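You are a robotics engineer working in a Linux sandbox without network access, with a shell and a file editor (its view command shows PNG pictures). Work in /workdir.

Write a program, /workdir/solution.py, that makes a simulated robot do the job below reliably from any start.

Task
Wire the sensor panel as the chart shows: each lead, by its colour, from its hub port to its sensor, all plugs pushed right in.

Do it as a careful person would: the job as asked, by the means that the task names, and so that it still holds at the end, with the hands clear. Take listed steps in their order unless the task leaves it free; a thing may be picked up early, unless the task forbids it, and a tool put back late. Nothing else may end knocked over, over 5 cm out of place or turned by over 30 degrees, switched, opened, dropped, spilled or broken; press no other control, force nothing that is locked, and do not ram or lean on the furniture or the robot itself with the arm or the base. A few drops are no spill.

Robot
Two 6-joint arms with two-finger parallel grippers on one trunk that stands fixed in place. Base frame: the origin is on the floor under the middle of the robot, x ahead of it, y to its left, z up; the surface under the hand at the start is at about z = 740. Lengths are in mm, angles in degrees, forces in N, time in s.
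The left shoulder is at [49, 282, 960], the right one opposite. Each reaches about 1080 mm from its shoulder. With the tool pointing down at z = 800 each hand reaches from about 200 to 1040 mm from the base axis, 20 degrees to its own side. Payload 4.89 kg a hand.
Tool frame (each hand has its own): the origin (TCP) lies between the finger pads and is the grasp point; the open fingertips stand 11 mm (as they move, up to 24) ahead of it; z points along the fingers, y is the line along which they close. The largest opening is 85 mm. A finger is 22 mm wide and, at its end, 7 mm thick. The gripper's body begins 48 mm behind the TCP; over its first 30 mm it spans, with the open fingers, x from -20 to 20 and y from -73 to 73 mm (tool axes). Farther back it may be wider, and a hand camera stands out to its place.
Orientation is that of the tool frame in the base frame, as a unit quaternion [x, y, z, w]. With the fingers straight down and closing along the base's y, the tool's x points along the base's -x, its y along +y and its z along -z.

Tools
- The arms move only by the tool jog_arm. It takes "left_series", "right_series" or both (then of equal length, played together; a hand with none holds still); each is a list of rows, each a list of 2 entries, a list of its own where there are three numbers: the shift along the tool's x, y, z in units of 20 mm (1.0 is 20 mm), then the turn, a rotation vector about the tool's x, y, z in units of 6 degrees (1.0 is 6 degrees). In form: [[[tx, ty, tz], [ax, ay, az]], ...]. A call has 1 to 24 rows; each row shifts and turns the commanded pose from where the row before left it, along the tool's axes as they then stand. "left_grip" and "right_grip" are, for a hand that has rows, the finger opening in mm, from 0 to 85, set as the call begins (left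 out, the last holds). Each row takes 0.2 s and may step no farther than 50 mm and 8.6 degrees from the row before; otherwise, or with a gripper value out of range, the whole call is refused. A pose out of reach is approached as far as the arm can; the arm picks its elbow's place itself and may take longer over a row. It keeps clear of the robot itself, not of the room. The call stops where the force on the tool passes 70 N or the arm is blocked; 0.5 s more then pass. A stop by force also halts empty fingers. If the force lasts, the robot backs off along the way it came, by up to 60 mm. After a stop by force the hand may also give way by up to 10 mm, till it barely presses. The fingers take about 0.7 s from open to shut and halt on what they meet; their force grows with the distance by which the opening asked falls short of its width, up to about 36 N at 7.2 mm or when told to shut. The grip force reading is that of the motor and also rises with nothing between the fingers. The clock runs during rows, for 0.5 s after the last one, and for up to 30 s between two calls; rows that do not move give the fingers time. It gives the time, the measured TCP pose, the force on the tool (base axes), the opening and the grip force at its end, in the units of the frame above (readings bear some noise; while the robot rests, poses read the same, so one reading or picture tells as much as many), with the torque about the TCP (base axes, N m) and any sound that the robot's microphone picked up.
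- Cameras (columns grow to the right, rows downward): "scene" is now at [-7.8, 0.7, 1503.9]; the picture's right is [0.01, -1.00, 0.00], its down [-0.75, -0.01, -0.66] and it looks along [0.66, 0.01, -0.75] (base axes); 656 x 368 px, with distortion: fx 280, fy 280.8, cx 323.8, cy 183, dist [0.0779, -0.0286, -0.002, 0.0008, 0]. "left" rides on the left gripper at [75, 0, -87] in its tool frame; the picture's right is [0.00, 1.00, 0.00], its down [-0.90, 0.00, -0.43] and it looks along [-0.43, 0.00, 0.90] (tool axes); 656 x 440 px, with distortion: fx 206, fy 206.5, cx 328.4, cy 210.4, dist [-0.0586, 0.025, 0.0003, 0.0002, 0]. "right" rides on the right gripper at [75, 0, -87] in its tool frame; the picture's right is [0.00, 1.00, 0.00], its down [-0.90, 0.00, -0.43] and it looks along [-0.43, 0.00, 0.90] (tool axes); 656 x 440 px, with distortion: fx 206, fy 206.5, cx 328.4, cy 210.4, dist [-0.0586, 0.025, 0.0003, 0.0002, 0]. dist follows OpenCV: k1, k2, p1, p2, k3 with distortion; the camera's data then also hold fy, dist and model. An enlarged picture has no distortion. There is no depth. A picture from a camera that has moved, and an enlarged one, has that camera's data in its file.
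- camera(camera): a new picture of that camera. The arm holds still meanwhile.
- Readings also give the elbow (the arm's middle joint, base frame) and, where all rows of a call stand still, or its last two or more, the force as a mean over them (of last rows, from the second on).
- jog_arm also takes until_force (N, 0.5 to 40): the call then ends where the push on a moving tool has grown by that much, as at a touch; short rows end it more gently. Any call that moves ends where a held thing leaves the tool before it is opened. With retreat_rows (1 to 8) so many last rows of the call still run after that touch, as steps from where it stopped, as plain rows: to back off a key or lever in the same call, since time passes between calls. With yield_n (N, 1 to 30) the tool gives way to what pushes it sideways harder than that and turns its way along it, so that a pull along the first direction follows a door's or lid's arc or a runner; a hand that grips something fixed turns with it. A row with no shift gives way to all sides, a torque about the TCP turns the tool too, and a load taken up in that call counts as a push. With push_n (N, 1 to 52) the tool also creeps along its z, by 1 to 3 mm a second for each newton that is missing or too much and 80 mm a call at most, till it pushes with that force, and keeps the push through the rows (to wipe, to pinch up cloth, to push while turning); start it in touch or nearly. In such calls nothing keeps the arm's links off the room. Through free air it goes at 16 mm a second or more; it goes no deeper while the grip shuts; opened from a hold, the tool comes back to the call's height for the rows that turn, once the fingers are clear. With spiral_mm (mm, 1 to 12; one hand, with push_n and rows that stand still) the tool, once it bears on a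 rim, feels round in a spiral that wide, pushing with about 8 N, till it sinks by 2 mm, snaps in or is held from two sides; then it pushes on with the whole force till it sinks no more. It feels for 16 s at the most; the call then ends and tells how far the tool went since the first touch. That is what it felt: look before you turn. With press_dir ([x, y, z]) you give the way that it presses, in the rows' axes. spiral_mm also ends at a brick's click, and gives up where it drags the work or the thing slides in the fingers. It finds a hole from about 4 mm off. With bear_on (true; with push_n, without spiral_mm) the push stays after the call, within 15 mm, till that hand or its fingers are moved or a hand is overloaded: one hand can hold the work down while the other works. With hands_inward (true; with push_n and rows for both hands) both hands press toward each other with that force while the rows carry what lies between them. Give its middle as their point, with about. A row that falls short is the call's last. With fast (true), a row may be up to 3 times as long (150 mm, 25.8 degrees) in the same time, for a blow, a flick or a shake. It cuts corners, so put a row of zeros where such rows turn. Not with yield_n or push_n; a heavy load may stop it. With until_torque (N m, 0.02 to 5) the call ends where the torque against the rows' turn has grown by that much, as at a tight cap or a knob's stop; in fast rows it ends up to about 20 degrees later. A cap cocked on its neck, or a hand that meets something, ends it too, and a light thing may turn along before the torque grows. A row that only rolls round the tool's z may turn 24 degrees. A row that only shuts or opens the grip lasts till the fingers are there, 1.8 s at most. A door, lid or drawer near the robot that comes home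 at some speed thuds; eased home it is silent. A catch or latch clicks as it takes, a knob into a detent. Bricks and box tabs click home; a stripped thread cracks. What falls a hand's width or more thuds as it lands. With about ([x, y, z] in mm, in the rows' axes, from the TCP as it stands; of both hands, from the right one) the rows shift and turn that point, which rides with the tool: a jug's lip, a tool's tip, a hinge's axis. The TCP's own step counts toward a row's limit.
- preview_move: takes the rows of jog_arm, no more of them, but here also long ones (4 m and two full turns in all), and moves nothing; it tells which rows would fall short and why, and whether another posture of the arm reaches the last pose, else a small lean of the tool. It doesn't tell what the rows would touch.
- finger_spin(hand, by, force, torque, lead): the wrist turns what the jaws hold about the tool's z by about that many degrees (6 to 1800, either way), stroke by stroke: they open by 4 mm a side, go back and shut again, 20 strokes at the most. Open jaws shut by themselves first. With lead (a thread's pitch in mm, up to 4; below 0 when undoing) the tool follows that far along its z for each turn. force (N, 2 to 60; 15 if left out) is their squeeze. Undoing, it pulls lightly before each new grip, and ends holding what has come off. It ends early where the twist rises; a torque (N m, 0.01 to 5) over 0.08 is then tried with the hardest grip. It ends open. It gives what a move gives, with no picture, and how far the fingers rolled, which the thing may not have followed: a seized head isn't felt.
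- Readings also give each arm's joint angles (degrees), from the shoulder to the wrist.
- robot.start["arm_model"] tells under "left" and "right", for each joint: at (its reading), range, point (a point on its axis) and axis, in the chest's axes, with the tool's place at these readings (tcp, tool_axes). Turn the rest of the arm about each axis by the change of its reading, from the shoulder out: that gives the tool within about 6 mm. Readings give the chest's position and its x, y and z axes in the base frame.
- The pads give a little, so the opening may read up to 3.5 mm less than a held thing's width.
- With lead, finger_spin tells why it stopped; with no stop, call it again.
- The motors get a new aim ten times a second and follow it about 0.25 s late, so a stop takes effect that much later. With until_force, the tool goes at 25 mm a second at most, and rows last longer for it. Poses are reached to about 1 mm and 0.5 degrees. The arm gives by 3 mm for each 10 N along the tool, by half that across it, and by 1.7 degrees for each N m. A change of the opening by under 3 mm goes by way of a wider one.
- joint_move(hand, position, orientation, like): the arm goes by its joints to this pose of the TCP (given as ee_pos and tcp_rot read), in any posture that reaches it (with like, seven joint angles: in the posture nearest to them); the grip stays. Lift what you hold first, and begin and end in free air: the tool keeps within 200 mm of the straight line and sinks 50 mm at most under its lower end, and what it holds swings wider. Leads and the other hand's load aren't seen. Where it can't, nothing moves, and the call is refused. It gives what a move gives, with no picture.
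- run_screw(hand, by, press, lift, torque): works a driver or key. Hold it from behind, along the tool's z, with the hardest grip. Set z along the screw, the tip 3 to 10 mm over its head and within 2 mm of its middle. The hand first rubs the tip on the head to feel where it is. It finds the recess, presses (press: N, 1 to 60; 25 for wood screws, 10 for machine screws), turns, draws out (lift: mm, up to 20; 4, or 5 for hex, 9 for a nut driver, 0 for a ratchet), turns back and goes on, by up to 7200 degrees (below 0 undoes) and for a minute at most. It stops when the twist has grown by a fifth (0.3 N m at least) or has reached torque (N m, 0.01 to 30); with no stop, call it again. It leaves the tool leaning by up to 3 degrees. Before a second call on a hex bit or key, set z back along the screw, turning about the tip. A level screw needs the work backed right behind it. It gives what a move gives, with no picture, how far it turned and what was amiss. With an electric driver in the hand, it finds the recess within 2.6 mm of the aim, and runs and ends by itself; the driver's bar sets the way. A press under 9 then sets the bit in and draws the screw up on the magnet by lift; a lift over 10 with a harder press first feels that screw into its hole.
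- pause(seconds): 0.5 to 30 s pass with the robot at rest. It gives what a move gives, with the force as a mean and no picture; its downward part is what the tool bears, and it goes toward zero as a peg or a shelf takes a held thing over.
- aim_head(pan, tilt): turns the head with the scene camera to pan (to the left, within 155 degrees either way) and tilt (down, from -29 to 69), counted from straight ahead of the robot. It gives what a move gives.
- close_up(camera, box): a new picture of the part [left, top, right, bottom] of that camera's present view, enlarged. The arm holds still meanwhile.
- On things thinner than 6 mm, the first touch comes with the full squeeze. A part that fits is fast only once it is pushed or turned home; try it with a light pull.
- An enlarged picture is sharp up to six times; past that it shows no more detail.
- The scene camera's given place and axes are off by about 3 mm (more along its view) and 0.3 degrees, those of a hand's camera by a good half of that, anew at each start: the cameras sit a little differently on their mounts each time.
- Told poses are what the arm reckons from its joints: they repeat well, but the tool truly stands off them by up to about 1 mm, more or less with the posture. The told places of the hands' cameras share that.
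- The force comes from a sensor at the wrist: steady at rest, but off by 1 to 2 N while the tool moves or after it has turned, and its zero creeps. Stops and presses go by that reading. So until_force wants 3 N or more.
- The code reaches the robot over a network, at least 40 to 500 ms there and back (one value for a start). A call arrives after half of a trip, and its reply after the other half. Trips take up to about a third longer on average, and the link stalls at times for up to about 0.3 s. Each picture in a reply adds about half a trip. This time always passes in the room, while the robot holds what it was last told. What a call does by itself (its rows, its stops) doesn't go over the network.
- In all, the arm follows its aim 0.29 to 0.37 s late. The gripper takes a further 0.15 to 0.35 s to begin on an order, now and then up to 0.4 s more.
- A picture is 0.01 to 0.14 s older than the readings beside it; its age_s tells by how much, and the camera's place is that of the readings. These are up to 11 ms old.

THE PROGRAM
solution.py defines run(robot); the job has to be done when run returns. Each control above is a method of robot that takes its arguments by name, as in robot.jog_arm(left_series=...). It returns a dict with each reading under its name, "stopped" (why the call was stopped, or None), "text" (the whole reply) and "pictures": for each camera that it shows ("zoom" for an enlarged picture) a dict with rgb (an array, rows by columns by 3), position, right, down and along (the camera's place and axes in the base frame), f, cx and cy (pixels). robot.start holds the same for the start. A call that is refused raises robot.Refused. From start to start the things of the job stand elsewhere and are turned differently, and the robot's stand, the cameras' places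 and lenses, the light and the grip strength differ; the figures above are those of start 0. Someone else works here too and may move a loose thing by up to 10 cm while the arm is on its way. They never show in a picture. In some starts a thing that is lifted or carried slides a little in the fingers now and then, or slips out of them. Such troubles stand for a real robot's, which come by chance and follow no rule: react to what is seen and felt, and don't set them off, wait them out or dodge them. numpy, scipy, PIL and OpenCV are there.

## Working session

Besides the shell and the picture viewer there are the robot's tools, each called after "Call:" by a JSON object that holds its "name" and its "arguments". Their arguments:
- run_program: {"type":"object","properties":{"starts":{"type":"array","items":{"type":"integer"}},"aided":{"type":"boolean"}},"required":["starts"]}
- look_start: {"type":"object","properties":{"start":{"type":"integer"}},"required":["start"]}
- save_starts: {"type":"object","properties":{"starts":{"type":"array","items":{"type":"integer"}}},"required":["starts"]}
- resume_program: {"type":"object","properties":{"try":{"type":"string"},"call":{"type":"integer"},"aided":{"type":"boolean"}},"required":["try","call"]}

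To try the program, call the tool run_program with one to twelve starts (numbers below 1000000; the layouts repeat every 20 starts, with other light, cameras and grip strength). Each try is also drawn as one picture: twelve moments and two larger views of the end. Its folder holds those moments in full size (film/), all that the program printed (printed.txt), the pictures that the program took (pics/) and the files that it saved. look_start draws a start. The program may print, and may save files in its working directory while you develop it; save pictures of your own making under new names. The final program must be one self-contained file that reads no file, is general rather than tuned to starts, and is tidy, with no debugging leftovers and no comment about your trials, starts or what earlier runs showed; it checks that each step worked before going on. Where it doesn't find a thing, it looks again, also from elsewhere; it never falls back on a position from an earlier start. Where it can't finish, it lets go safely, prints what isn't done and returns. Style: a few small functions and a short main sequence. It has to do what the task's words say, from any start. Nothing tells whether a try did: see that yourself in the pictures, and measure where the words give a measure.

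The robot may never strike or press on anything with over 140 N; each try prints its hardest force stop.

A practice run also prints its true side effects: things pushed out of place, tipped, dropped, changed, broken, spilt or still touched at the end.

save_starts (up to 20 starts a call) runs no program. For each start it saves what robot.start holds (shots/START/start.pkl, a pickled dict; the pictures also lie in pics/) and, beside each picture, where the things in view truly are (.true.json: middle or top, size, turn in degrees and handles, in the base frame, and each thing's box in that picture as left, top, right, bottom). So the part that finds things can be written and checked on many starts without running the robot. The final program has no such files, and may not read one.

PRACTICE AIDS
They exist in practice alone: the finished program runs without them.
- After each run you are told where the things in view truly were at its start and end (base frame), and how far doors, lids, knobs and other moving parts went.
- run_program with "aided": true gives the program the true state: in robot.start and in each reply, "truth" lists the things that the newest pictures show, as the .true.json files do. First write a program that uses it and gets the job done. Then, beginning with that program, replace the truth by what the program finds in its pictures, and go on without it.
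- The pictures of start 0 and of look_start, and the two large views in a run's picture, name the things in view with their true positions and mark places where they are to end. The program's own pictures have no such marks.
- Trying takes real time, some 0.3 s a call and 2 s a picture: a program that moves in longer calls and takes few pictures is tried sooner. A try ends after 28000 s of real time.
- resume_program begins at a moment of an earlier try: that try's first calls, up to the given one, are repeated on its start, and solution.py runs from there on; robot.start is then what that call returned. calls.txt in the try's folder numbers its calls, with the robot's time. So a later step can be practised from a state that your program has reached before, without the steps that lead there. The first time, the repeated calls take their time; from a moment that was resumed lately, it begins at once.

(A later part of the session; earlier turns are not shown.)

View /workdir/dev/t.png

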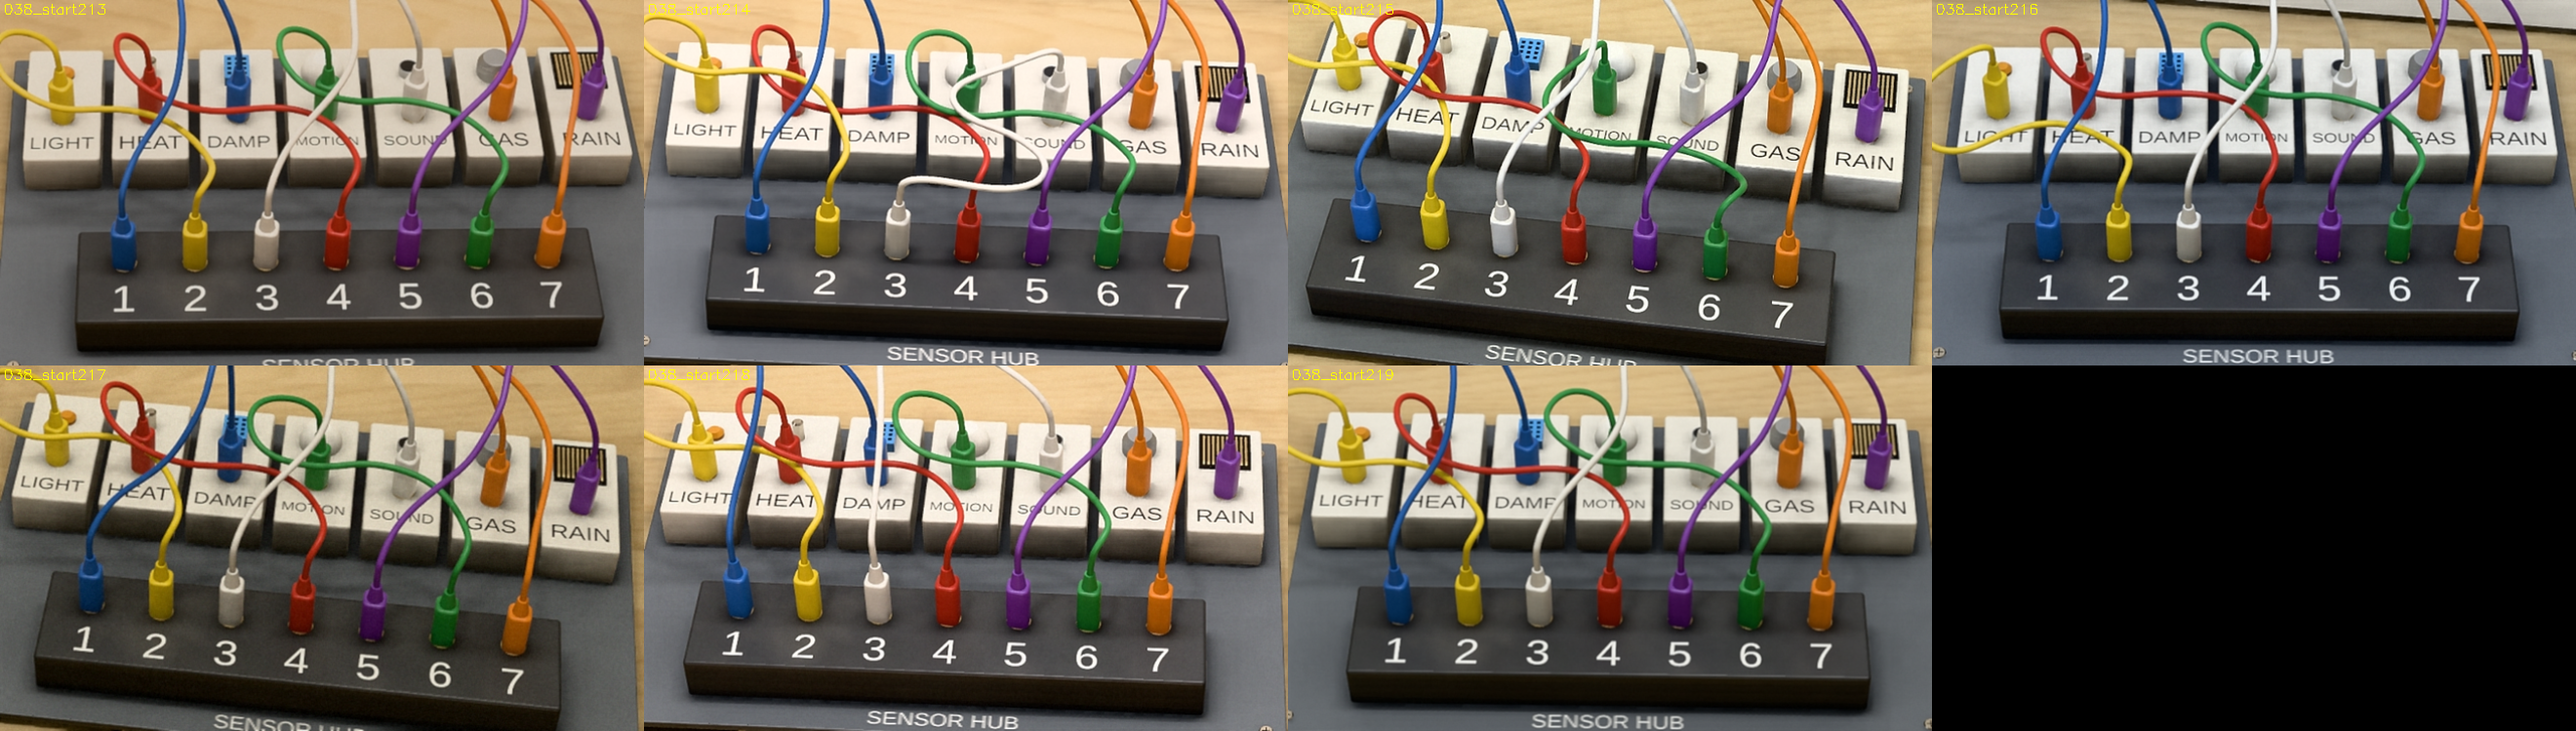

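```bash
cd /workdir && sed -n 460,900p solution.py
```

```text
# ---------------------------------------------------------------- the job

# For plugging in, a plug is held at this angle to the fingers, so that its cable passes by the gripper's body.
LEAN = 42.0
DEEP_GRASP = Pose(np.array([0.0, 0.0, 19.0]), turn(0, LEAN, 0))
# With these the fingertips just clear the table. The steep one needs less room, but is no good for plugging in.
TABLE_GRASP = Pose(np.array([-5.5, 0.0, 23.7]), turn(0, LEAN, 0))
STEEP_GRASP = Pose(np.array([0.0, 0.0, 19.7]), turn(0, 90, 0))

# Places in the tool frame.
IN_SIGHT = np.array([-75.0, 0.0, 130.0])                                # the hand's camera sees it well
BULK = np.array([[100, 0, -90], [0, 0, -60], [0, 0, -150], [0, 0, -242]])    # camera, knuckles, body, wrist

SHOULDER = {"left": np.array([49, 282, 960]), "right": np.array([49, -282, 960])}
EASY_STRETCH = 820.0                       # from shoulder to wrist
WRIST_ROOM = 440.0                         # how far right of the panel the wall lets the wrist go
PLUGGING_AZIMUTH = {"left": 170, "right": 240}
APART = np.array([-80.0, 110.0, 0.0])      # from the right hand's plug to the left hand's, while both carry
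RUN_UP = 30.0                              # a plug comes in low, to push away a cable that hangs over its jack
ACROSS_CORNERS = 12.5                      # a wider grip has a plug by its edges, and is unsteady
TWIST = 10.0                               # between a lead's two plugs when it hangs
ATTEMPTS = 16                              # for each lead


def holding(point, azimuth, lean=LEAN, grasp=DEEP_GRASP):
    """The tool's pose that puts the middle of a held plug at that point."""
    axes = attitude(azimuth, lean)
    return Pose(point - axes @ grasp.p, axes)


def raised(pose, height):
    return Pose(pose.p + height * UP, pose.R)


def pitch_of(axes):
    """The angle about y from z to the z of these axes."""
    return np.degrees(np.arctan2(axes[0, 2], axes[2, 2]))


def between_fingers(tool, plug):
    """A plug's pose in the tool frame once the fingers have centred it."""
    seen = compose(inverse(tool), plug)
    return Pose(seen.p * [1, 0, 1], turn(0, pitch_of(seen.R), 0))


def plugging_hand(jack):
    return "left" if jack < 7 else "right"


class Job:
    def __init__(self, robot):
        self.rig = Rig(robot)
        self.middle = np.array([660.0, 0.0, NOMINAL_TABLE])     # of the panel, on the table
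        self.panel = {}       # its pose as each camera reckons it
        self.portrait = None  # its look from the head
        self.chart = {}
        self.held = {}        # for each hand that holds a plug, the plug's pose in the tool frame
        self.filled = set()   # the jacks that have their plugs
        self.tried = []       # where the wrist has been to pick a plug up

    # ---- looking round

    def park(self, *hands):
        self.rig.move(**{hand: Pose(np.array([480, self.middle[1] + 370 * SIDE[hand], 1100]), attitude(180))
                         for hand in hands})

    def survey(self):
        """Finds the panel and reads the chart, if need be with the head turned another way."""
        rig = self.rig
        for pan, tilt in ((0, 48), (10, 40), (-10, 56), (0, 34)):
            try:
                self.park(*SIDE)
                rig.aim_head(pan, tilt)
                middle = self.middle + JACK_HEIGHT * UP
                view = rig.look("scene", block(middle, [200, 320, 0]))
                self.panel["scene"] = search_panel(view, middle, 330)
                self.portrait = portrait_of(view, self.panel["scene"])
                for hand in SIDE:
                    self.measure_panel(hand)
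                self.chart = decode_chart(rig.look("scene", placed(self.panel["scene"], CHART_SPACE)))
                return
            except Trouble as trouble:
                print(f"Looking round: {trouble}")
        raise Trouble("the panel or its chart is not to be seen")

    def measure_panel(self, hand):
        """A hand looks at the jacks from four sides, which also tells how its camera is mounted."""
        rig, rough, side, views = self.rig, self.panel["scene"], SIDE[hand], []
        rig.mount_error[hand] = np.zeros(6)
        for y, z, azimuth, lean in ((110, 130, -50, 0), (-70, 150, 50, 0), (0, 130, 0, -20), (0, 90, 0, 25)):
            rig.move(**{hand: Pose(placed(rough, [0, y * side, z]), attitude(180 + azimuth * side, lean))})
            views.append(rig.look(hand, placed(rough, JACKS * 1.15)))
        rig.move(**{hand: Pose(rig.pose(hand).p + 150 * UP, attitude(180))})
        self.panel[hand], rig.mount_error[hand] = fit_panel(views, rough)
        self.middle = self.panel[hand].p - JACK_HEIGHT * UP
        self.park(hand)

    def check_panel(self):
        """Follows the panel if it has been moved, and strikes off the jacks that show their holes again."""
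        before = self.panel["scene"]
        now, match = follow_panel(self.rig.look("scene", block(before.p, [200, 280, 0])), before, self.portrait)
        if match > 0.6 and np.greater(gap(now, before), [3, 1.5]).any():
            self.panel = {name: compose(compose(now, inverse(before)), pose) for name, pose in self.panel.items()}
            self.middle = self.panel["left"].p - JACK_HEIGHT * UP
        jacks = placed(self.panel["scene"], JACKS)
        view = self.rig.look("scene", placed(self.panel["scene"], JACKS * 1.25))
        self.filled = {index for index in self.filled if spot_jack(view, jacks[index], index < 7, 4)[1] < 0.9}

    def plugged(self, colour):
        return [index for index in self.chart[colour] if index in self.filled]

    def beside_panel(self, points):
        """Points in the panel's frame."""
        return placed(inverse(self.panel["left"]), points)

    # ---- finding plugs

    def nearer_hand(self, plug):
        return "left" if self.beside_panel(plug.p)[1] > 0 else "right"

    def reach_cost(self, plug, grasp):
        """How awkward it is to take a lying plug with that grasp."""
        bulk = placed(compose(plug, inverse(grasp)), BULK)
        x, y, _ = self.beside_panel(bulk).T
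        over_panel, at_chart = (abs(x) < 110) & (abs(y) < 165), (x > 250) & (abs(y) < 240)
        cramped = (over_panel | at_chart).any() or bulk[-1, 1] < self.middle[1] - WRIST_ROOM
        stretch = np.linalg.norm(bulk[-1] - SHOULDER[self.nearer_hand(plug)])
        tries = sum(np.linalg.norm(bulk[-1] - place) < 30 for place in self.tried)
        return max(stretch - EASY_STRETCH, 0) / 8 + 20 * cramped + 6 * tries + 5 * (grasp is STEEP_GRASP)

    def candidates(self, camera, colour, middle):
        """The ways to pick up a plug of that colour that a camera sees round middle, as (cost, plug, grasp)."""
        found = []
        seen = lying_plugs(self.rig.look(camera, block(middle, [250, 210, 0])), colour, middle, 280)
        for rough in [plug for plug in seen if (abs(self.beside_panel(plug.p)[:2]) > [115, 175]).any()][:4]:
            view = self.rig.look(camera, block(rough.p, [40, 40, 10]))
            ways = [nudged(rough, [0, 0, 0, flip, 0, 0]) for flip in (0, 180)]
            fits = [fit_plug(view, colour, way, [0.1, 2, 4, 8, 1, 0.1]) for way in ways]
            plug, match = max(fits, key=lambda fit: fit[1])
            # A plug that lies before or behind the panel would catch on it if the lead were lifted by the other one.
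            outward = min(abs(self.beside_panel(plug.p)[1]), 200)
            cost = plug.R[0, 2] + 20 * clutter(view, plug, 8, 20) + 0.06 * outward - 15 * match
            if match > LEAST_MATCH:
                found += [(cost + self.reach_cost(plug, grasp), plug, grasp) for grasp in (TABLE_GRASP, STEEP_GRASP)]
        return found

    def find(self, colour):
        """The plug of that colour that is best to pick up, and the grasp. If the head sees none, the hands look."""
        sides = {hand: self.middle + [20, 340 * side, PLUG_WIDTH / 2] for hand, side in SIDE.items()}
        found = [entry for middle in sides.values() for entry in self.candidates("scene", colour, middle)]
        for hand, middle in sides.items():
            if not found:
                self.rig.move(**{hand: Pose(middle + [-20, -20 * SIDE[hand], 260], attitude(180))})
                found = self.candidates(hand, colour, middle)
                self.park(hand)
        if not found:
            raise Trouble("its plugs are not to be seen")
        return min(found, key=lambda entry: entry[0])[1:]

    def sight(self, hand, colour, guess, leeway, least=LEAST_MATCH):
        """A view of a plug from the hand's camera, and the plug's pose in it."""
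        view = self.rig.look(hand, placed(guess, block(0, np.add([8, 12, 30], 2.2 * np.array(leeway[:3])))))
        plug, match = fit_plug(view, colour, guess, leeway)
        if match < least:
            raise Trouble("the plug is not where it was")
        return view, plug

    def locate_hanging(self, hand, colour, point, azimuth):
        """Measures from two directions the pose of the plug that hangs near a point."""
        plug, views, plugs = Pose(point, attitude(azimuth)), [], []
        for lean in (20, 48):
            axes = attitude(azimuth, lean)
            self.rig.move(**{hand: Pose(plug.p - axes @ IN_SIGHT, axes)})
            self.rig.grip(hand, 85)
            view, plug = self.sight(hand, colour, plug, [25, 25, 15, 18, 18, 1])
            views, plugs = views + [view], plugs + [plug]
        plug = crossing(views, plugs)
        return crossing(views, [fit_plug(view, colour, plug, [3, 3, 3, 3, 6, 1])[0] for view in views])

    # ---- taking hold

    def take(self, hand, colour, plug, axes, grasp, opening):
        """Closes in on a plug from along the x of these axes, looking on the way, and grips it."""
        rig = self.rig
        axes = axes @ turn(0, np.clip(pitch_of(axes.T @ plug.R), -10, 10), 0)
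        for distance in (35, 0, 0, 0):
            aim = Pose(plug.p + distance * axes[:, 0], axes)
            rig.move(step=15, within=0.6, gently=not distance, **{hand: compose(aim, inverse(grasp))})
            rig.grip(hand, opening)
            plug = self.sight(hand, colour, plug, [0.5, 3, 2, 3, 0.5, 0.5])[1]
            if np.linalg.norm(plug.p - aim.p) < 2.5:
                break
        self.close_on(hand, between_fingers(rig.pose(hand), plug))

    def close_on(self, hand, hold):
        self.held[hand] = hold
        self.rig.grip(hand, 0)
        if not self.grips_plug(hand):
            raise Trouble("the fingers missed the plug")

    def grips_plug(self, hand):
        return hand in self.held and abs(self.rig.width(hand) - PLUG_WIDTH) < 3

    def check_hold(self, hand, colour):
        """Measures anew how the plug sits in the fingers."""
        tool = self.rig.pose(hand)
        plug = self.sight(hand, colour, compose(tool, self.held[hand]), [1, 0.5, 3, 1, 3, 1], least=0)[1]
        self.held[hand] = between_fingers(tool, plug)
        if not self.grips_plug(hand):
            raise Trouble("the plug has slipped")

    def pick(self, colour):
        """Lifts the lead off the table by one plug."""
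        rig, (plug, grasp) = self.rig, self.find(colour)
        hand = self.nearer_hand(plug)
        self.tried.append(placed(compose(plug, inverse(grasp)), BULK[-1]))
        above = np.array([min(plug.p[0], 800), plug.p[1], self.middle[2] + 220])
        rig.move(**{hand: Pose(above, attitude(180))})
        swing = rig.wrist_turn(hand, azimuth_of(plug.R[:, 2]))
        rig.move(**{hand: Pose(above, attitude(180 + swing / 2))})
        rig.move(**{hand: compose(lying(plug.p + 80 * UP, 180 + swing), inverse(grasp))})
        rig.grip(hand, 85)
        view, plug = self.sight(hand, colour, plug, [2, 10, 10, 10, 6, 1])
        plug = raised(plug, max(self.middle[2] + PLUG_WIDTH / 2 - plug.p[2], 0))
        if clutter(view, plug, 7.5, 19, -9, 2) > 0.02:
            grasp = nudged(grasp, [-2.6, 0, 0, 0, 0, 0])        # the fingertips stay above a cable beside the plug
        azimuth = 180 + swing + np.clip(wrapped(azimuth_of(plug.R[:, 2]) - 180 - swing), -8, 8)
        self.take(hand, colour, plug, lying(plug.p, azimuth).R, grasp, 22)

        # The cable may run under the panel's edge, so it is drawn aside before it goes up.
        aside = SIDE[hand] * self.panel[hand].R[:, 1] * max(260 - abs(self.beside_panel(plug.p)[1]), 0)
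        tool = rig.pose(hand)
        for shift in (35 * UP, aside + 55 * UP):
            rig.move(step=15, **{hand: Pose(tool.p + shift, tool.R)})
        rig.move(step=25, **{hand: holding(plug.p + aside + [-130 * plug.R[0, 2], 0, 290], 180 + swing / 2, -15)})

    def site(self, hand):
        """Where the free plug is to hang from this hand: over the table, on the hand's own side."""
        return self.middle + [-30, 300 * SIDE[hand], 64]

    def dangle(self, hand, azimuth):
        """Holds the lead so that its free plug hangs at the site."""
        drop = 221 + 0.75 * (pitch_of(self.held[hand].R) - LEAN)
        point = self.site(hand) + 63 * heading(azimuth) + drop * UP
        self.rig.move(step=25, **{hand: holding(point, azimuth, -15, self.held[hand])})

    def take_hanging(self, hand, colour, point, azimuth):
        """Grips the plug that hangs near a point, and tells whether that gave a good hold."""
        rig = self.rig
        rig.move(**{hand: holding(point + 150 * heading(azimuth) + 190 * UP, azimuth, 30)})
        rig.call("pause", seconds=4)
        plug = self.locate_hanging(hand, colour, point, azimuth)
        # The closing fingers set a plug straight that leans sideways, but not one that leans along them.
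        if -24 < pitch_of(attitude(azimuth).T @ plug.R) < 18:
            self.take(hand, colour, plug, attitude(azimuth), DEEP_GRASP, 36)
            if rig.width(hand) < ACROSS_CORNERS:
                return True
            del self.held[hand]
            rig.grip(hand, 85)
            rig.move(step=15, **{hand: nudged(rig.pose(hand), [40, 0, -90, 0, 0, 0])})
        return False

    def take_other_end(self, colour):
        """The empty hand takes the plug that hangs from the other, which turns the lead to suit it."""
        (holder,) = self.held
        side = SIDE[holder]
        azimuth = 180 + 45 * side
        self.dangle(holder, azimuth - 90 * side + TWIST)
        self.check_panel()
        for angle in (90, 180, 135):
            self.dangle(holder, azimuth - angle * side + TWIST)
            self.check_hold(holder, colour)
            if self.take_hanging(OTHER[holder], colour, self.site(holder), azimuth):
                middle = self.middle + [-30, 230 * side, 220]
                return self.rig.move(step=25, left=holding(middle + APART / 2, 145, 30),
                                     right=holding(middle - APART / 2, 230, 20))
        raise Trouble("the hanging plug gives no good hold")

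    # ---- plugging in

    def jack(self, index):
        return placed(self.panel[plugging_hand(index)], JACKS[index])

    def over(self, hand, point, height, short=0):
        """The tool's pose that holds its plug upright, with the tip that far over a point and that far short of it."""
        upright = nudged(Pose(point, attitude(PLUGGING_AZIMUTH[hand])), [short, 0, -PIN_TIP[2] - height, 0, 0, 0])
        return compose(upright, inverse(self.held[hand]))

    def carry(self, sensor):
        """Both hands bring the lead over the sensor."""
        for hand, hold in self.held.items():
            if not 26 < pitch_of(hold.R) < 52:
                del self.held[hand]
                raise Trouble("a plug has to be taken anew")
        for right, left in ((170, 190), (45, 130)):
            self.rig.move(step=25, right=self.over("right", self.jack(sensor), right, RUN_UP),
                          left=holding(self.jack(sensor) + APART + left * UP, 150))

    def plug_in(self, colour, index):
        """Pushes a held plug into a jack till it snaps home, and lets go of it."""
        rig, hand, jack = self.rig, plugging_hand(index), self.jack(index)
        for height in (45, 8):
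            rig.move(step=20, **{hand: self.over(hand, jack, height, RUN_UP)})
        for _ in range(2):
            rig.move(step=15, **{hand: self.over(hand, jack, 16)})
            self.check_hold(hand, colour)
            seen, clarity = spot_jack(rig.look(hand, block(jack + 8 * UP, 20)), jack, index < 7, 6)
            hole = seen if clarity > 0.5 else jack
            rig.move(step=10, within=0.5, **{hand: self.over(hand, hole, 2.5)})
            rig.heard = ""
            rig.jog({hand: rig.pose(hand)}, still=1, push_n=18, spiral_mm=5, press_dir=self.held[hand].R[:, 2].tolist())
            tip = placed(compose(rig.pose(hand), self.held[hand]), PIN_TIP)
            if "snap" in rig.heard and tip[2] < hole[2] - 8:
                self.filled.add(index)
                return self.let_go(hand)
            rig.jog({hand: raised(rig.pose(hand), 25)}, step=10)
        del self.held[hand]
        raise Trouble("the plug does not go in")

    def let_go(self, hand):
        """Opens the fingers, draws them back, and takes the hand out of the way."""
        rig = self.rig
        rig.grip(hand, max(rig.width(hand), 20))
        self.held.pop(hand, None)
        rig.jog({hand: nudged(rig.pose(hand), [0, 0, -60, 0, 0, 0])}, step=15)
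        self.rise(hand, 250)
        joint = rig.reading[hand + "_joint angles"][-1]
        if abs(joint) > 120:
            rig.jog({hand: nudged(rig.pose(hand), [0, 0, 0, 0, 0, SIDE[hand] * joint / 2])})
        self.park(hand)

    def rise(self, hand, height):
        """Straight up to that height over the table, or as far as the arm can."""
        tool = self.rig.pose(hand)
        self.rig.jog({hand: raised(tool, max(self.middle[2] + height - tool.p[2], 0))}, step=30)

    # ---- when something goes wrong

    def come_free(self, hand):
        """Lets go where the cable may have got round a finger: opened wide, the hand slips out of it."""
        rig = self.rig
        rig.grip(hand, max(rig.width(hand), 20))
        self.rise(hand, 85)
        rig.grip(hand, 85)
        rig.jog({hand: nudged(rig.pose(hand), [0, 0, -60, 0, 0, 0])}, step=15)
        self.let_go(hand)

    def unplug(self, index):
        """Takes a lead up again by its one plugged end."""
        rig, hand = self.rig, plugging_hand(index)
        seated = holding(self.jack(index) + 14 * UP, PLUGGING_AZIMUTH[hand])
        rig.move(**{hand: raised(nudged(seated, [0, 0, -60, 0, 0, 0]), 170)})
        rig.grip(hand, 24)
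        for back in (60, 0):
            rig.move(step=15, within=1, gently=not back, **{hand: nudged(seated, [0, 0, -back, 0, 0, 0])})
        self.close_on(hand, DEEP_GRASP)
        self.filled.remove(index)
        rig.jog({hand: raised(seated, 30)}, step=5)
        self.lift_clear(hand)

    def lift_clear(self, hand):
        """Raises the lead off the panel by the one plug that is held, and takes it to that hand's side."""
        self.rise(hand, 400)
        self.rig.move(step=25, **{hand: Pose(self.site(hand) + 330 * UP, attitude(180 - 45 * SIDE[hand]))})

    def lay_down(self, hand):
        """Lays the lead back on the table, stretched out."""
        site = self.site(hand) * [1, 1, 0] + self.middle[2] * UP
        for x, height, lean in ((90, 300, -15), (40, 190, -30), (-70, 70, -48), (-90, 14, -48)):
            self.rig.move(step=20, **{hand: holding(site + [x, 0, height], 180, lean, TABLE_GRASP)})
        self.come_free(hand)

    def recover(self, colour, start_over):
        """Clears away the hands that have lost their plugs. To start over, lets go of the whole lead."""
        self.rig.call("pause", seconds=2)
        for hand in SIDE:
            if not self.grips_plug(hand) or start_over and (len(self.held) == 2 or self.plugged(colour)):
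                self.come_free(hand)
        if len(self.held) == 1 and not self.plugged(colour):
            (hand,) = self.held
            self.lift_clear(hand)
            if start_over:
                self.lay_down(hand)

    # ---- one lead

    def advance(self, colour):
        """Takes the next step from wherever the lead is now."""
        port, sensor = self.chart[colour]
        if not self.held:
            self.check_panel()
        plugged = self.plugged(colour)
        if plugged and self.held:
            self.plug_in(colour, port)
        elif plugged:
            self.unplug(plugged[0])
        elif not self.held:
            self.pick(colour)
        elif len(self.held) == 1:
            self.take_other_end(colour)
        else:
            self.carry(sensor)
            self.plug_in(colour, sensor)

    def wire(self, colour):
        for attempt in range(ATTEMPTS):
            try:
                if attempt:
                    self.recover(colour, start_over=attempt % 4 == 0)
                while len(self.plugged(colour)) < 2:
                    self.advance(colour)
                return
            except Trouble as trouble:
                print(f"The {colour} lead: {trouble}")
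        self.recover(colour, start_over=True)

    def unwired(self):
        """The colours whose leads are not in at both ends, by their sensors from left to right."""
        self.check_panel()
        colours = sorted(self.chart, key=lambda colour: self.chart[colour][1])
        return [colour for colour in colours if len(self.plugged(colour)) < 2]


def run(robot):
    job = Job(robot)
    try:
        job.survey()
        for _ in range(2):
            for colour in job.unwired():
                job.wire(colour)
        left = job.unwired()
        print("Not wired: " + ", ".join(left) if left else "All seven leads are plugged in.")
    except Trouble as trouble:
        print(f"Stopped with {len(job.filled)} of 14 plugs in: {trouble}")
        for hand in SIDE:
            with contextlib.suppress(Trouble):
                job.come_free(hand)
```

```bash
cd /workdir && cat dev/ends.py; echo ----; sed -n 1,50p runs/038_start214/calls.txt | cut -c1-170; echo ...; grep -n -i "left the tool\|thud\|stopped" runs/038_start214/calls.txt | cut -c1-260 | head; echo; grep -n "pause" runs/038_start214/calls.txt runs/038_start215/calls.txt | cut -c1-160
```

```text
import sys,glob,cv2,numpy as np,os
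ims=[]
for d in sorted(sum((glob.glob(f'/workdir/runs/{n}_*') for n in sys.argv[2:]),[])):
    f=sorted(glob.glob(d+'/pics/*zoom*.png'))[-1]
    im=cv2.imread(f); im=cv2.convertScaleAbs(im,alpha=max(1,200/np.percentile(im.max(2),95)))
    im=cv2.resize(im,(660,int(660*im.shape[0]/im.shape[1])),interpolation=cv2.INTER_AREA)
    cv2.putText(im,os.path.basename(d),(3,14),0,0.5,(0,255,255),1); ims.append(im)
c=int(sys.argv[1]);H=max(i.shape[0] for i in ims); ims=[np.pad(i,((0,H-i.shape[0]),(0,0),(0,0))) for i in ims]; ims+=[ims[0]*0]*(-len(ims)%c)
cv2.imwrite('/workdir/dev/t.png',np.vstack([np.hstack(ims[i:i+c]) for i in range(0,len(ims),c)]))
----
1 0.1 s camera
2 0.3 s camera
3 0.5 s camera
4 2.5 s jog_arm
5 3.7 s aim_head
6 3.8 s camera
7 4.0 s close_up
8 7.7 s jog_arm
9 7.8 s close_up
10 11.2 s jog_arm
11 11.3 s close_up
12 13.6 s jog_arm
13 13.7 s close_up
14 15.7 s jog_arm
15 15.8 s close_up
16 17.4 s jog_arm
17 21.8 s jog_arm
18 24.3 s jog_arm
19 24.4 s close_up
20 27.8 s jog_arm
21 28.0 s close_up
22 30.2 s jog_arm
23 30.3 s close_up
24 32.4 s jog_arm
25 32.5 s close_up
26 34.2 s jog_arm
27 38.5 s jog_arm
28 38.6 s close_up
29 38.9 s close_up
30 41.6 s close_up
31 41.8 s close_up
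32 44.4 s close_up
33 44.6 s close_up
34 45.4 s close_up
35 46.2 s close_up
36 46.9 s close_up
37 49.8 s jog_arm
38 50.7 s jog_arm
39 52.7 s jog_arm
40 52.8 s close_up
41 54.7 s jog_arm
42 55.6 s jog_arm
43 56.6 s jog_arm
44 58.9 s jog_arm
45 59.0 s close_up
46 61.5 s jog_arm
47 62.4 s jog_arm
48 63.3 s jog_arm
49 63.4 s close_up
50 65.3 s jog_arm
...

runs/038_start214/calls.txt:60:60 85.9 s pause
runs/038_start214/calls.txt:127:127 194.7 s pause
runs/038_start214/calls.txt:194:194 303.8 s pause
runs/038_start214/calls.txt:265:265 415.7 s pause
runs/038_start214/calls.txt:335:335 526.4 s pause
runs/038_start214/calls.txt:353:353 555.2 s pause
runs/038_start214/calls.txt:369:369 585.5 s pause
runs/038_start214/calls.txt:440:440 695.8 s pause
runs/038_start214/calls.txt:511:511 805.8 s pause
runs/038_start215/calls.txt:58:58 81.1 s pause
runs/038_start215/calls.txt:128:128 191.0 s pause
runs/038_start215/calls.txt:200:200 309.0 s pause
runs/038_start215/calls.txt:266:266 414.6 s pause
runs/038_start215/calls.txt:301:301 494.7 s pause
runs/038_start215/calls.txt:317:317 525.9 s pause
runs/038_start215/calls.txt:385:385 632.7 s pause
runs/038_start215/calls.txt:454:454 739.0 s pause
runs/038_start215/calls.txt:523:523 851.4 s pause
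```

```bash
cd /workdir && python3 - <<'E'
import glob,cv2,numpy as np,os,re
# charts of the 20 validation tries: the picture that follows the survey of the two hands
ims=[]
for d in sorted(glob.glob('runs/03[678]_start*')):
    calls=[l.split() for l in open(d+'/calls.txt') if l.strip() and l.split()[0].isdigit()]
    fs=sorted(glob.glob(d+'/pics/*zoom*.png'))
    import json
    sc=[f for f in fs if json.load(open(f[:-4]+'.json'))['position'][2]>1400]
    k=1 if not d.endswith('210') else 2
    im=cv2.imread(sc[k]); im=cv2.convertScaleAbs(im,alpha=max(1,200/np.percentile(im.max(2),95)))
    im=cv2.resize(im,(500,330),interpolation=cv2.INTER_AREA)
    cv2.putText(im,os.path.basename(d),(3,14),0,0.5,(0,0,255),1); ims.append(im)
cv2.imwrite('dev/charts20.png',np.vstack([np.hstack(ims[i:i+5]) for i in range(0,20,5)]))
E
sed -n 340,356p runs/038_start214/calls.txt; echo; sed -n 280,303p runs/038_start215/calls.txt; ls runs/038_start215/pics | grep png | awk -F_ '$1>=275 && $1<=320' | tr '\n' ' '; echo; ls runs/038_start214/pics | grep png | awk -F_ '$1>=335 && $1<=375' | tr '\n' ' '
```

```text
340 532.6 s close_up
341 536.9 s jog_arm
342 537.8 s jog_arm
343 538.8 s jog_arm
344 540.5 s jog_arm
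345 540.6 s close_up
346 543.1 s jog_arm
347 544.0 s jog_arm
348 545.0 s jog_arm
349 545.1 s close_up
350 547.2 s jog_arm
351 549.7 s jog_arm
352 552.5 s jog_arm
353 555.2 s pause
354 556.9 s jog_arm
355 557.8 s jog_arm
356 559.8 s jog_arm

280 433.2 s close_up
281 435.2 s jog_arm
282 437.8 s jog_arm
283 441.0 s jog_arm
284 443.1 s jog_arm
285 444.1 s jog_arm
286 445.2 s jog_arm
287 446.6 s jog_arm
288 446.6 s close_up
289 447.0 s close_up
290 448.2 s jog_arm
291 449.2 s jog_arm
292 450.1 s jog_arm
293 468.9 s jog_arm
294 470.3 s jog_arm
295 471.2 s jog_arm
296 471.3 s close_up
297 471.6 s close_up
298 472.9 s jog_arm
299 490.6 s jog_arm
300 492.0 s jog_arm
301 494.7 s pause
302 496.3 s jog_arm
303 497.2 s jog_arm
276_zoom.png 277_zoom.png 278_zoom.png 279_zoom.png 280_zoom.png 281_zoom.png 287_zoom.png 290_zoom.png 294_zoom.png 300_zoom.png 301_zoom.png 304_zoom.png 309_zoom.png 311_zoom.png 317_zoom.png 
339_zoom.png 340_zoom.png 350_zoom.png 351_zoom.png 352_zoom.png 353_zoom.png 354_zoom.png 355_zoom.png 356_zoom.png 361_zoom.png 364_zoom.png 366_zoom.png 373_zoom.png 374_zoom.png 
```

View /workdir/dev/charts20.png

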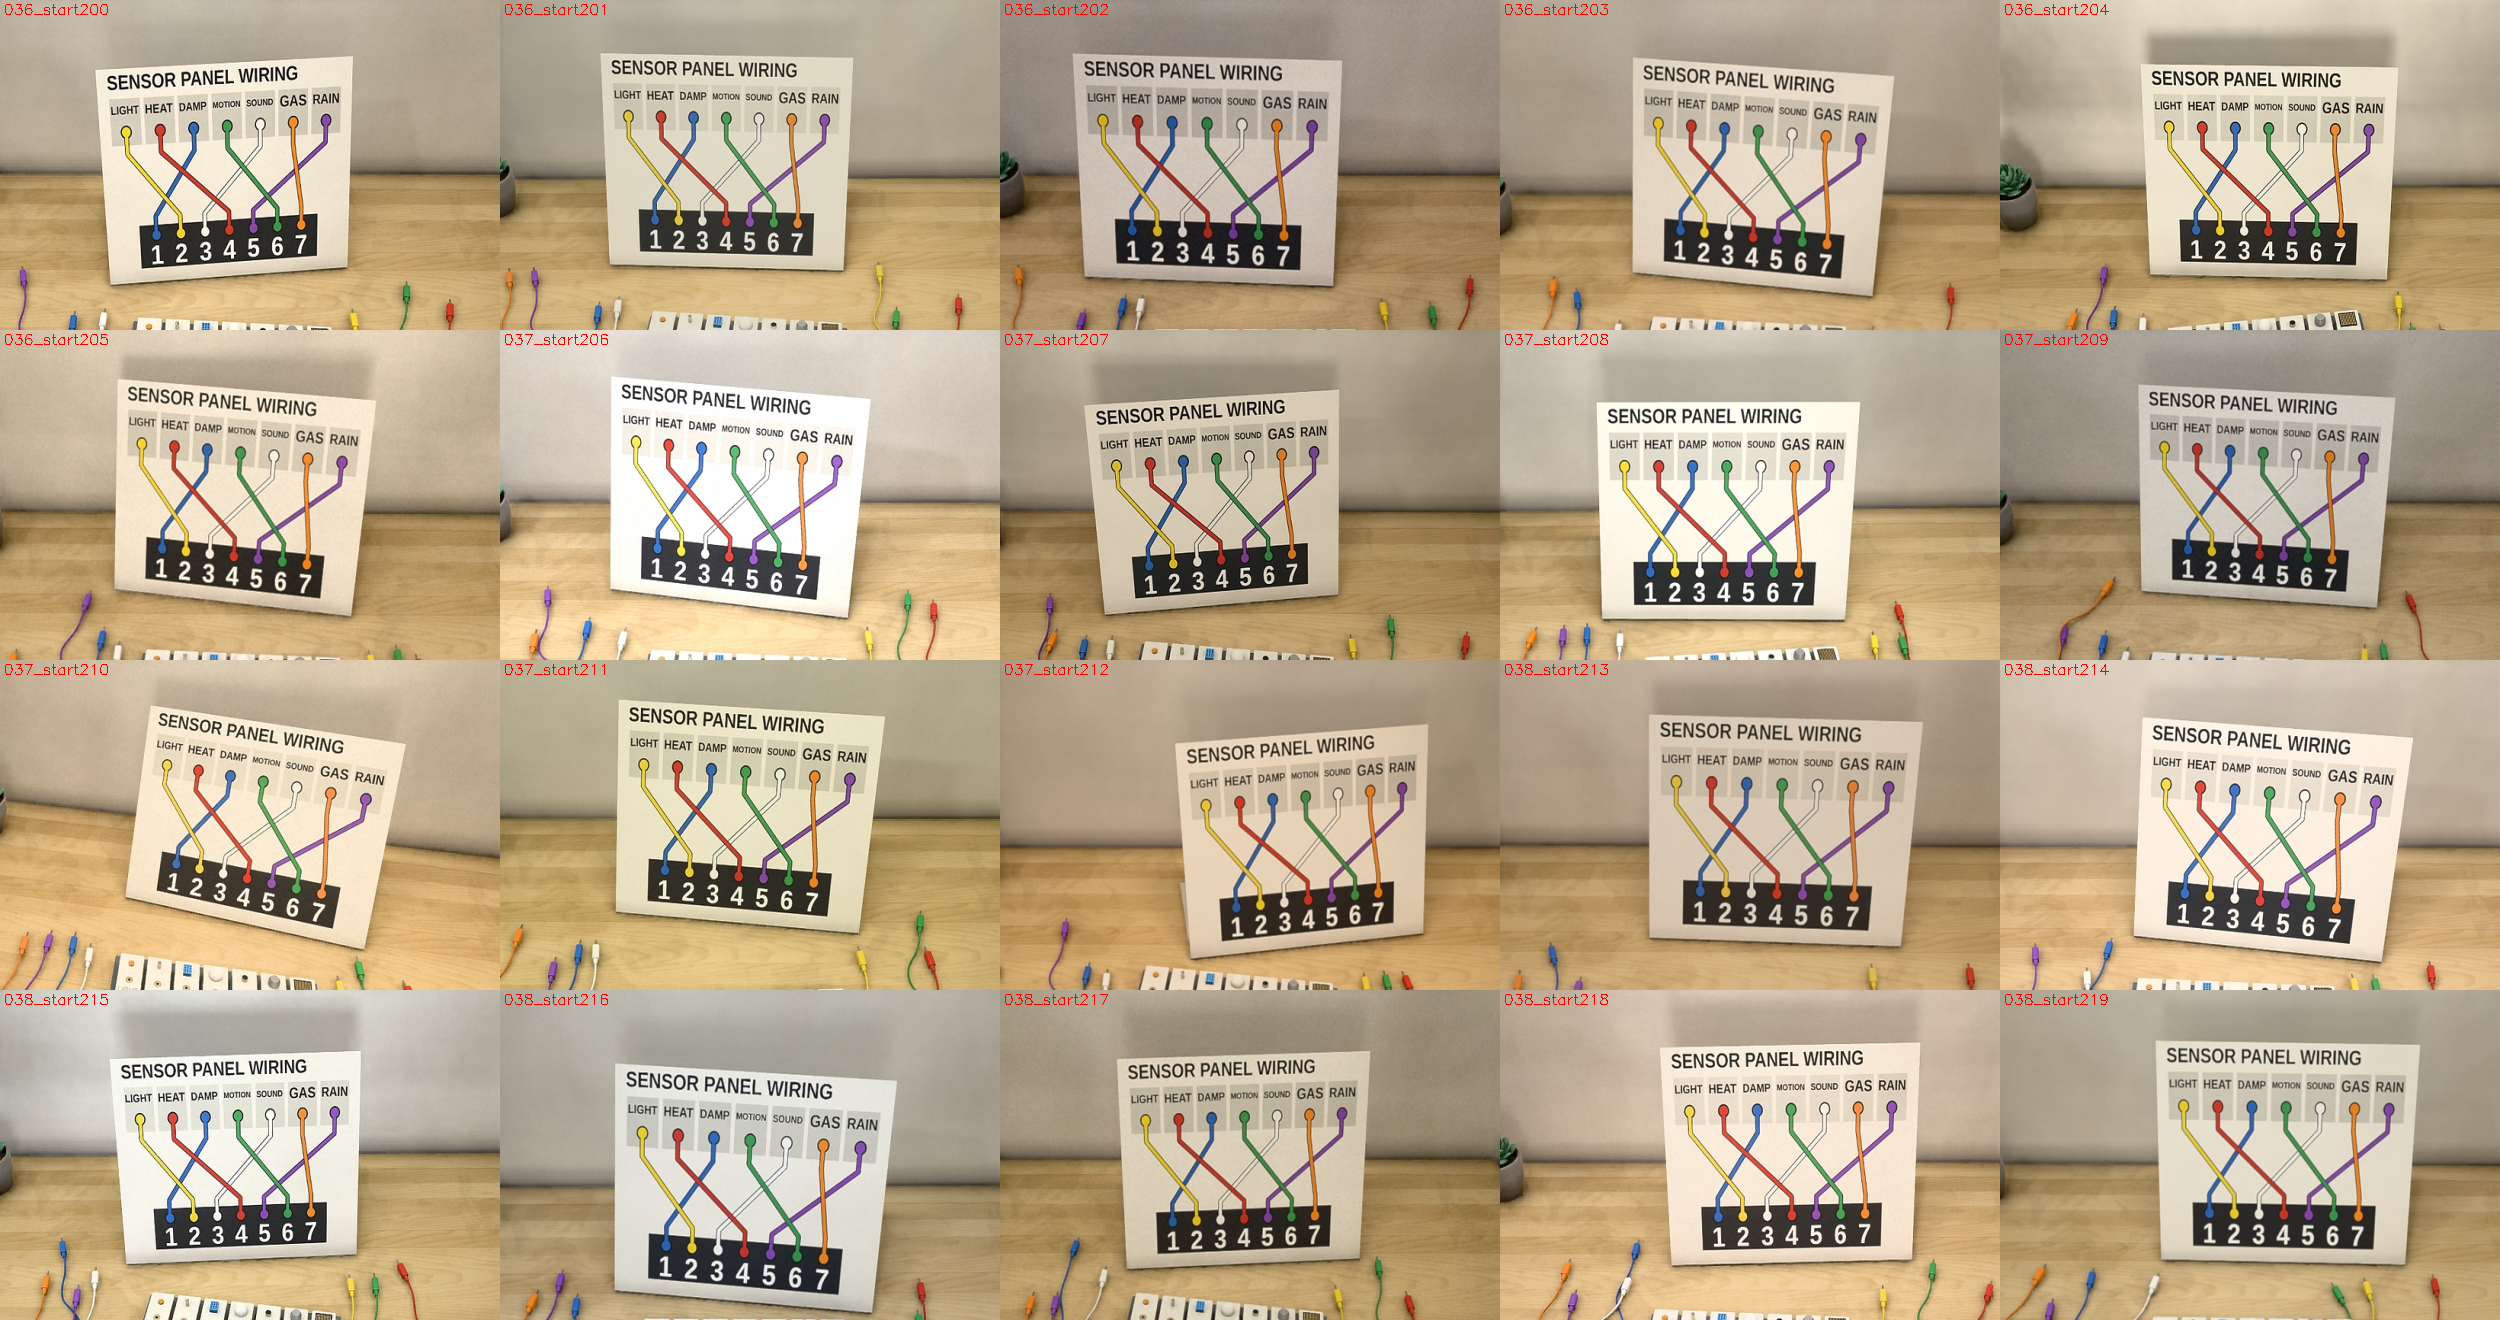

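```bash
cd /workdir && python3 - <<'E'
import glob,cv2,numpy as np,os,json
d='runs/038_start215'
calls=[l.split() for l in open(d+'/calls.txt') if l.strip() and l.split()[0].isdigit()]
pc=[c for c in calls if c[3] in('close_up','camera')]
fs=[f for f in sorted(glob.glob(d+'/pics/*.png')) if not os.path.basename(f).startswith('000')]
print(len(pc),len(fs))
ims=[]
for c,f in zip(pc,fs):
    if 268<=int(c[0])<=335:
        print(c,os.path.basename(f))
        im=cv2.imread(f); im=cv2.convertScaleAbs(im,alpha=max(1,200/np.percentile(im.max(2),95)))
        s=400/max(im.shape[:2]); im=cv2.resize(im,None,fx=s,fy=s,interpolation=cv2.INTER_AREA)
        im=np.pad(im,((0,400-im.shape[0]),(0,400-im.shape[1]),(0,0)))
        cv2.putText(im,c[0],(3,16),0,0.6,(0,0,255),2); ims.append(im)
ims+=[ims[0]*0]*(-len(ims)%5)
cv2.imwrite('dev/t215.png',np.vstack([np.hstack(ims[i:i+5]) for i in range(0,len(ims),5)]))
E
```

```text
171 171
['269', '417.9', 's', 'close_up'] 309_zoom.png
['271', '420.7', 's', 'close_up'] 311_zoom.png
['276', '428.8', 's', 'close_up'] 317_zoom.png
['280', '433.2', 's', 'close_up'] 321_zoom.png
['288', '446.6', 's', 'close_up'] 329_zoom.png
['289', '447.0', 's', 'close_up'] 330_zoom.png
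['296', '471.3', 's', 'close_up'] 338_zoom.png
['297', '471.6', 's', 'close_up'] 339_zoom.png
['312', '513.6', 's', 'close_up'] 355_zoom.png
['313', '516.1', 's', 'close_up'] 356_zoom.png
['315', '517.2', 's', 'close_up'] 359_zoom.png
['319', '527.4', 's', 'close_up'] 363_zoom.png
['321', '530.2', 's', 'close_up'] 365_zoom.png
['324', '535.9', 's', 'close_up'] 368_zoom.png
['326', '538.4', 's', 'close_up'] 370_zoom.png
['334', '550.8', 's', 'close_up'] 379_zoom.png
['335', '551.1', 's', 'close_up'] 380_zoom.png
```

View /workdir/dev/t215.png

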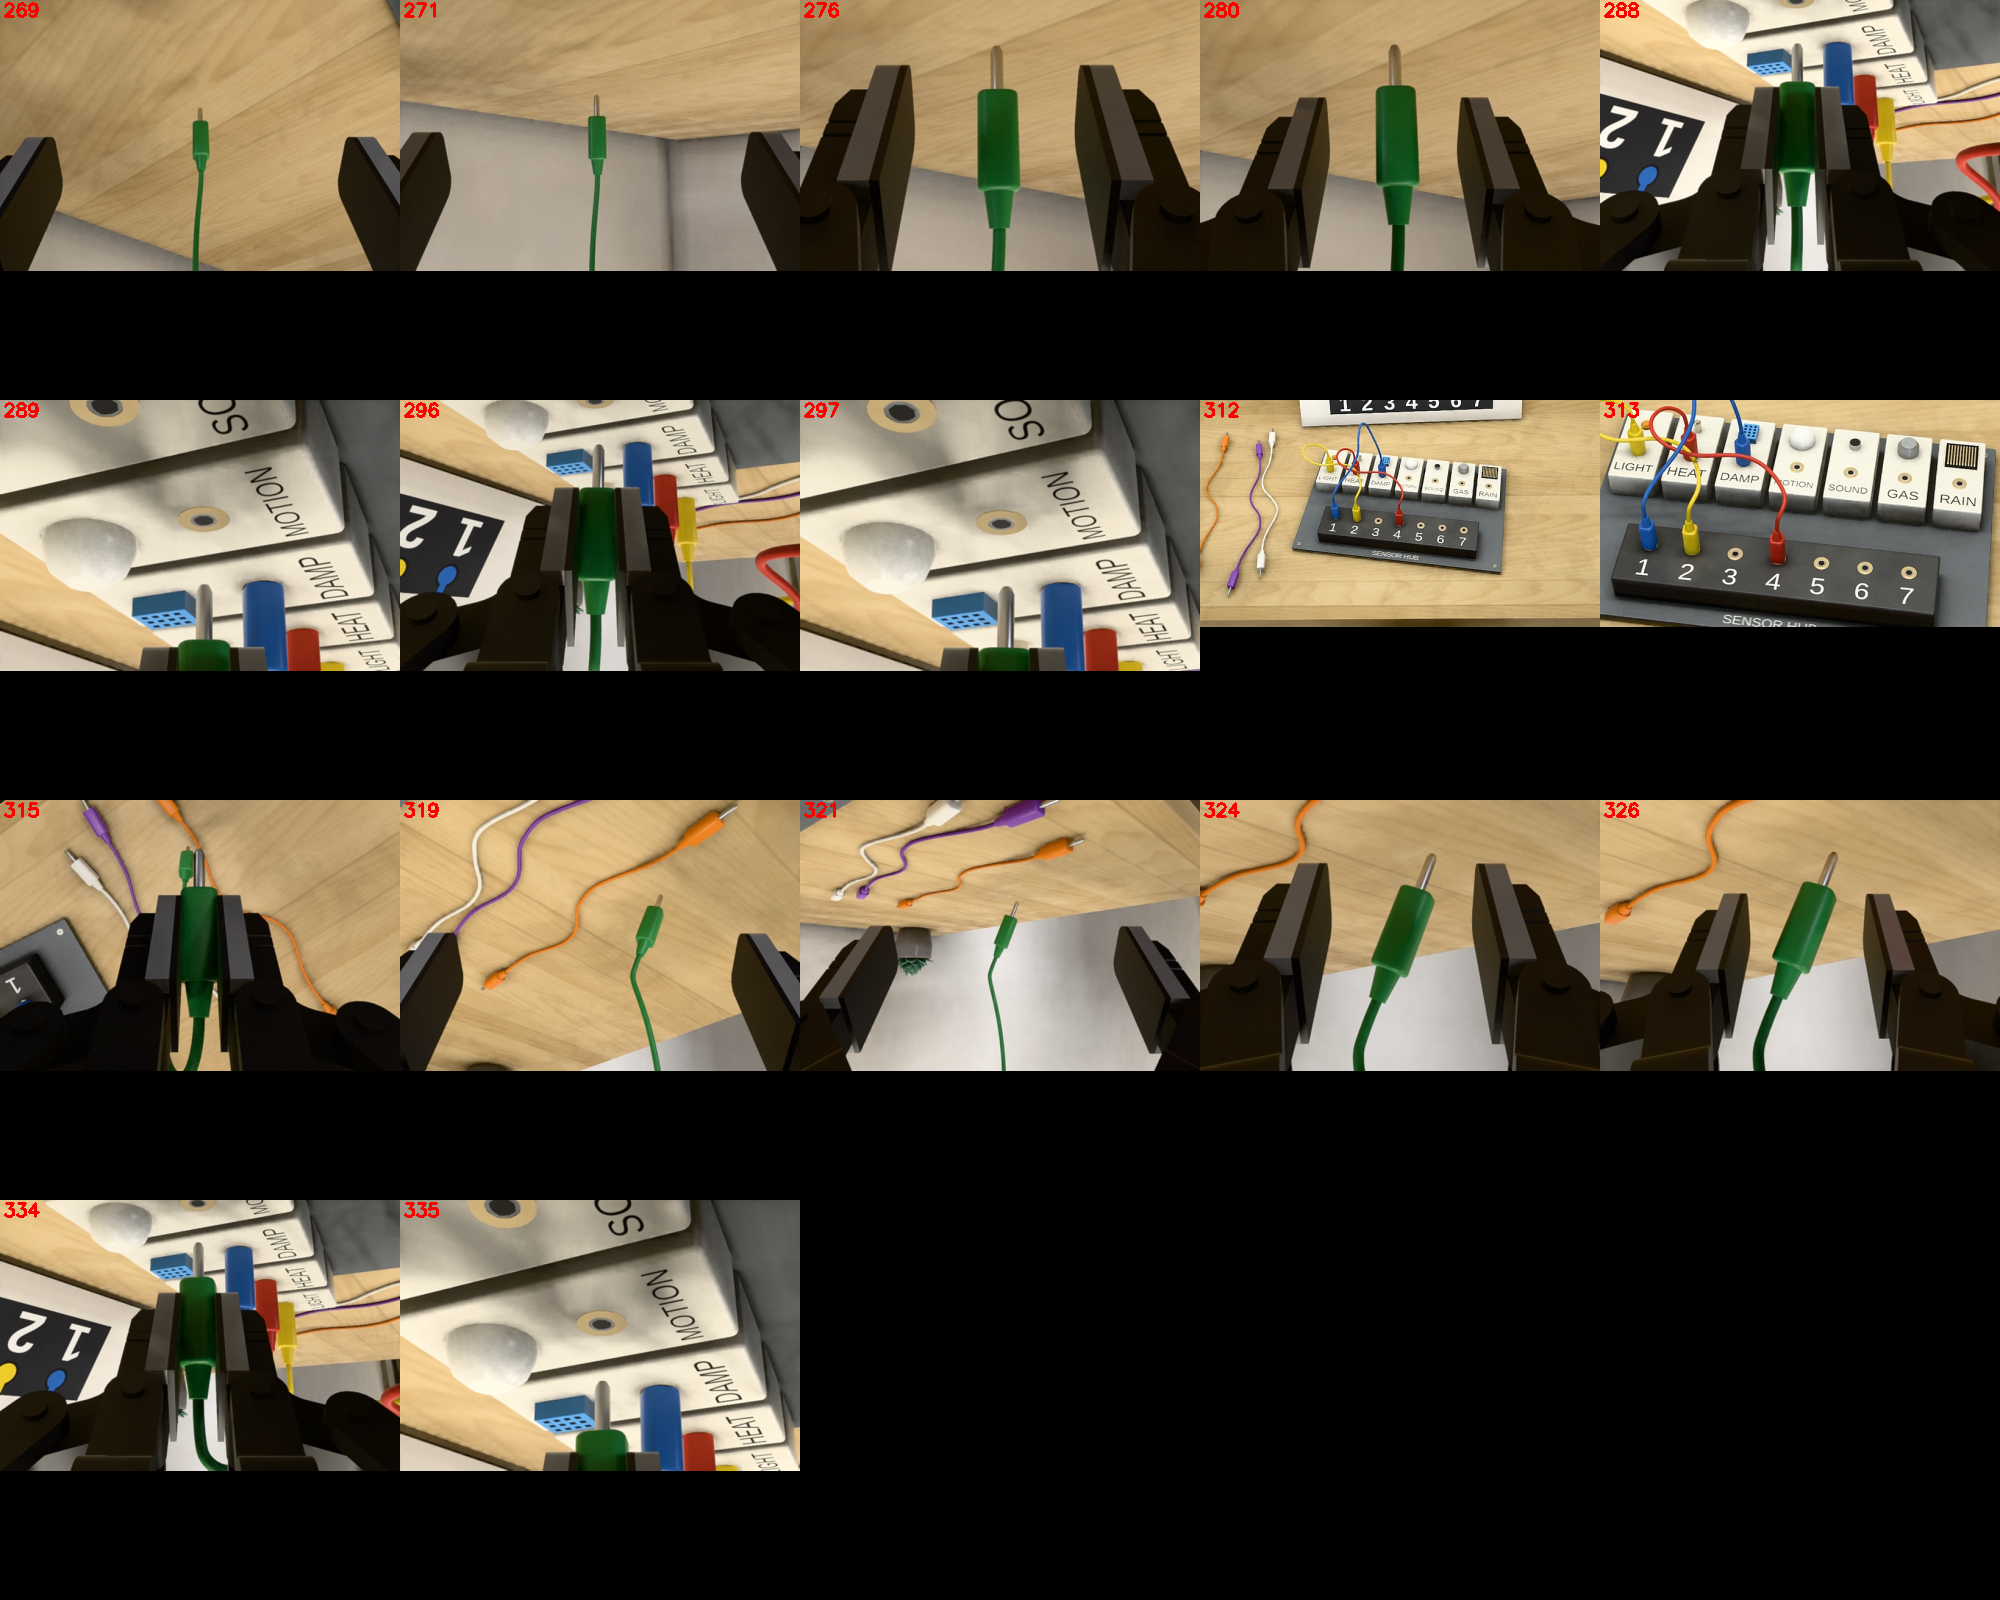

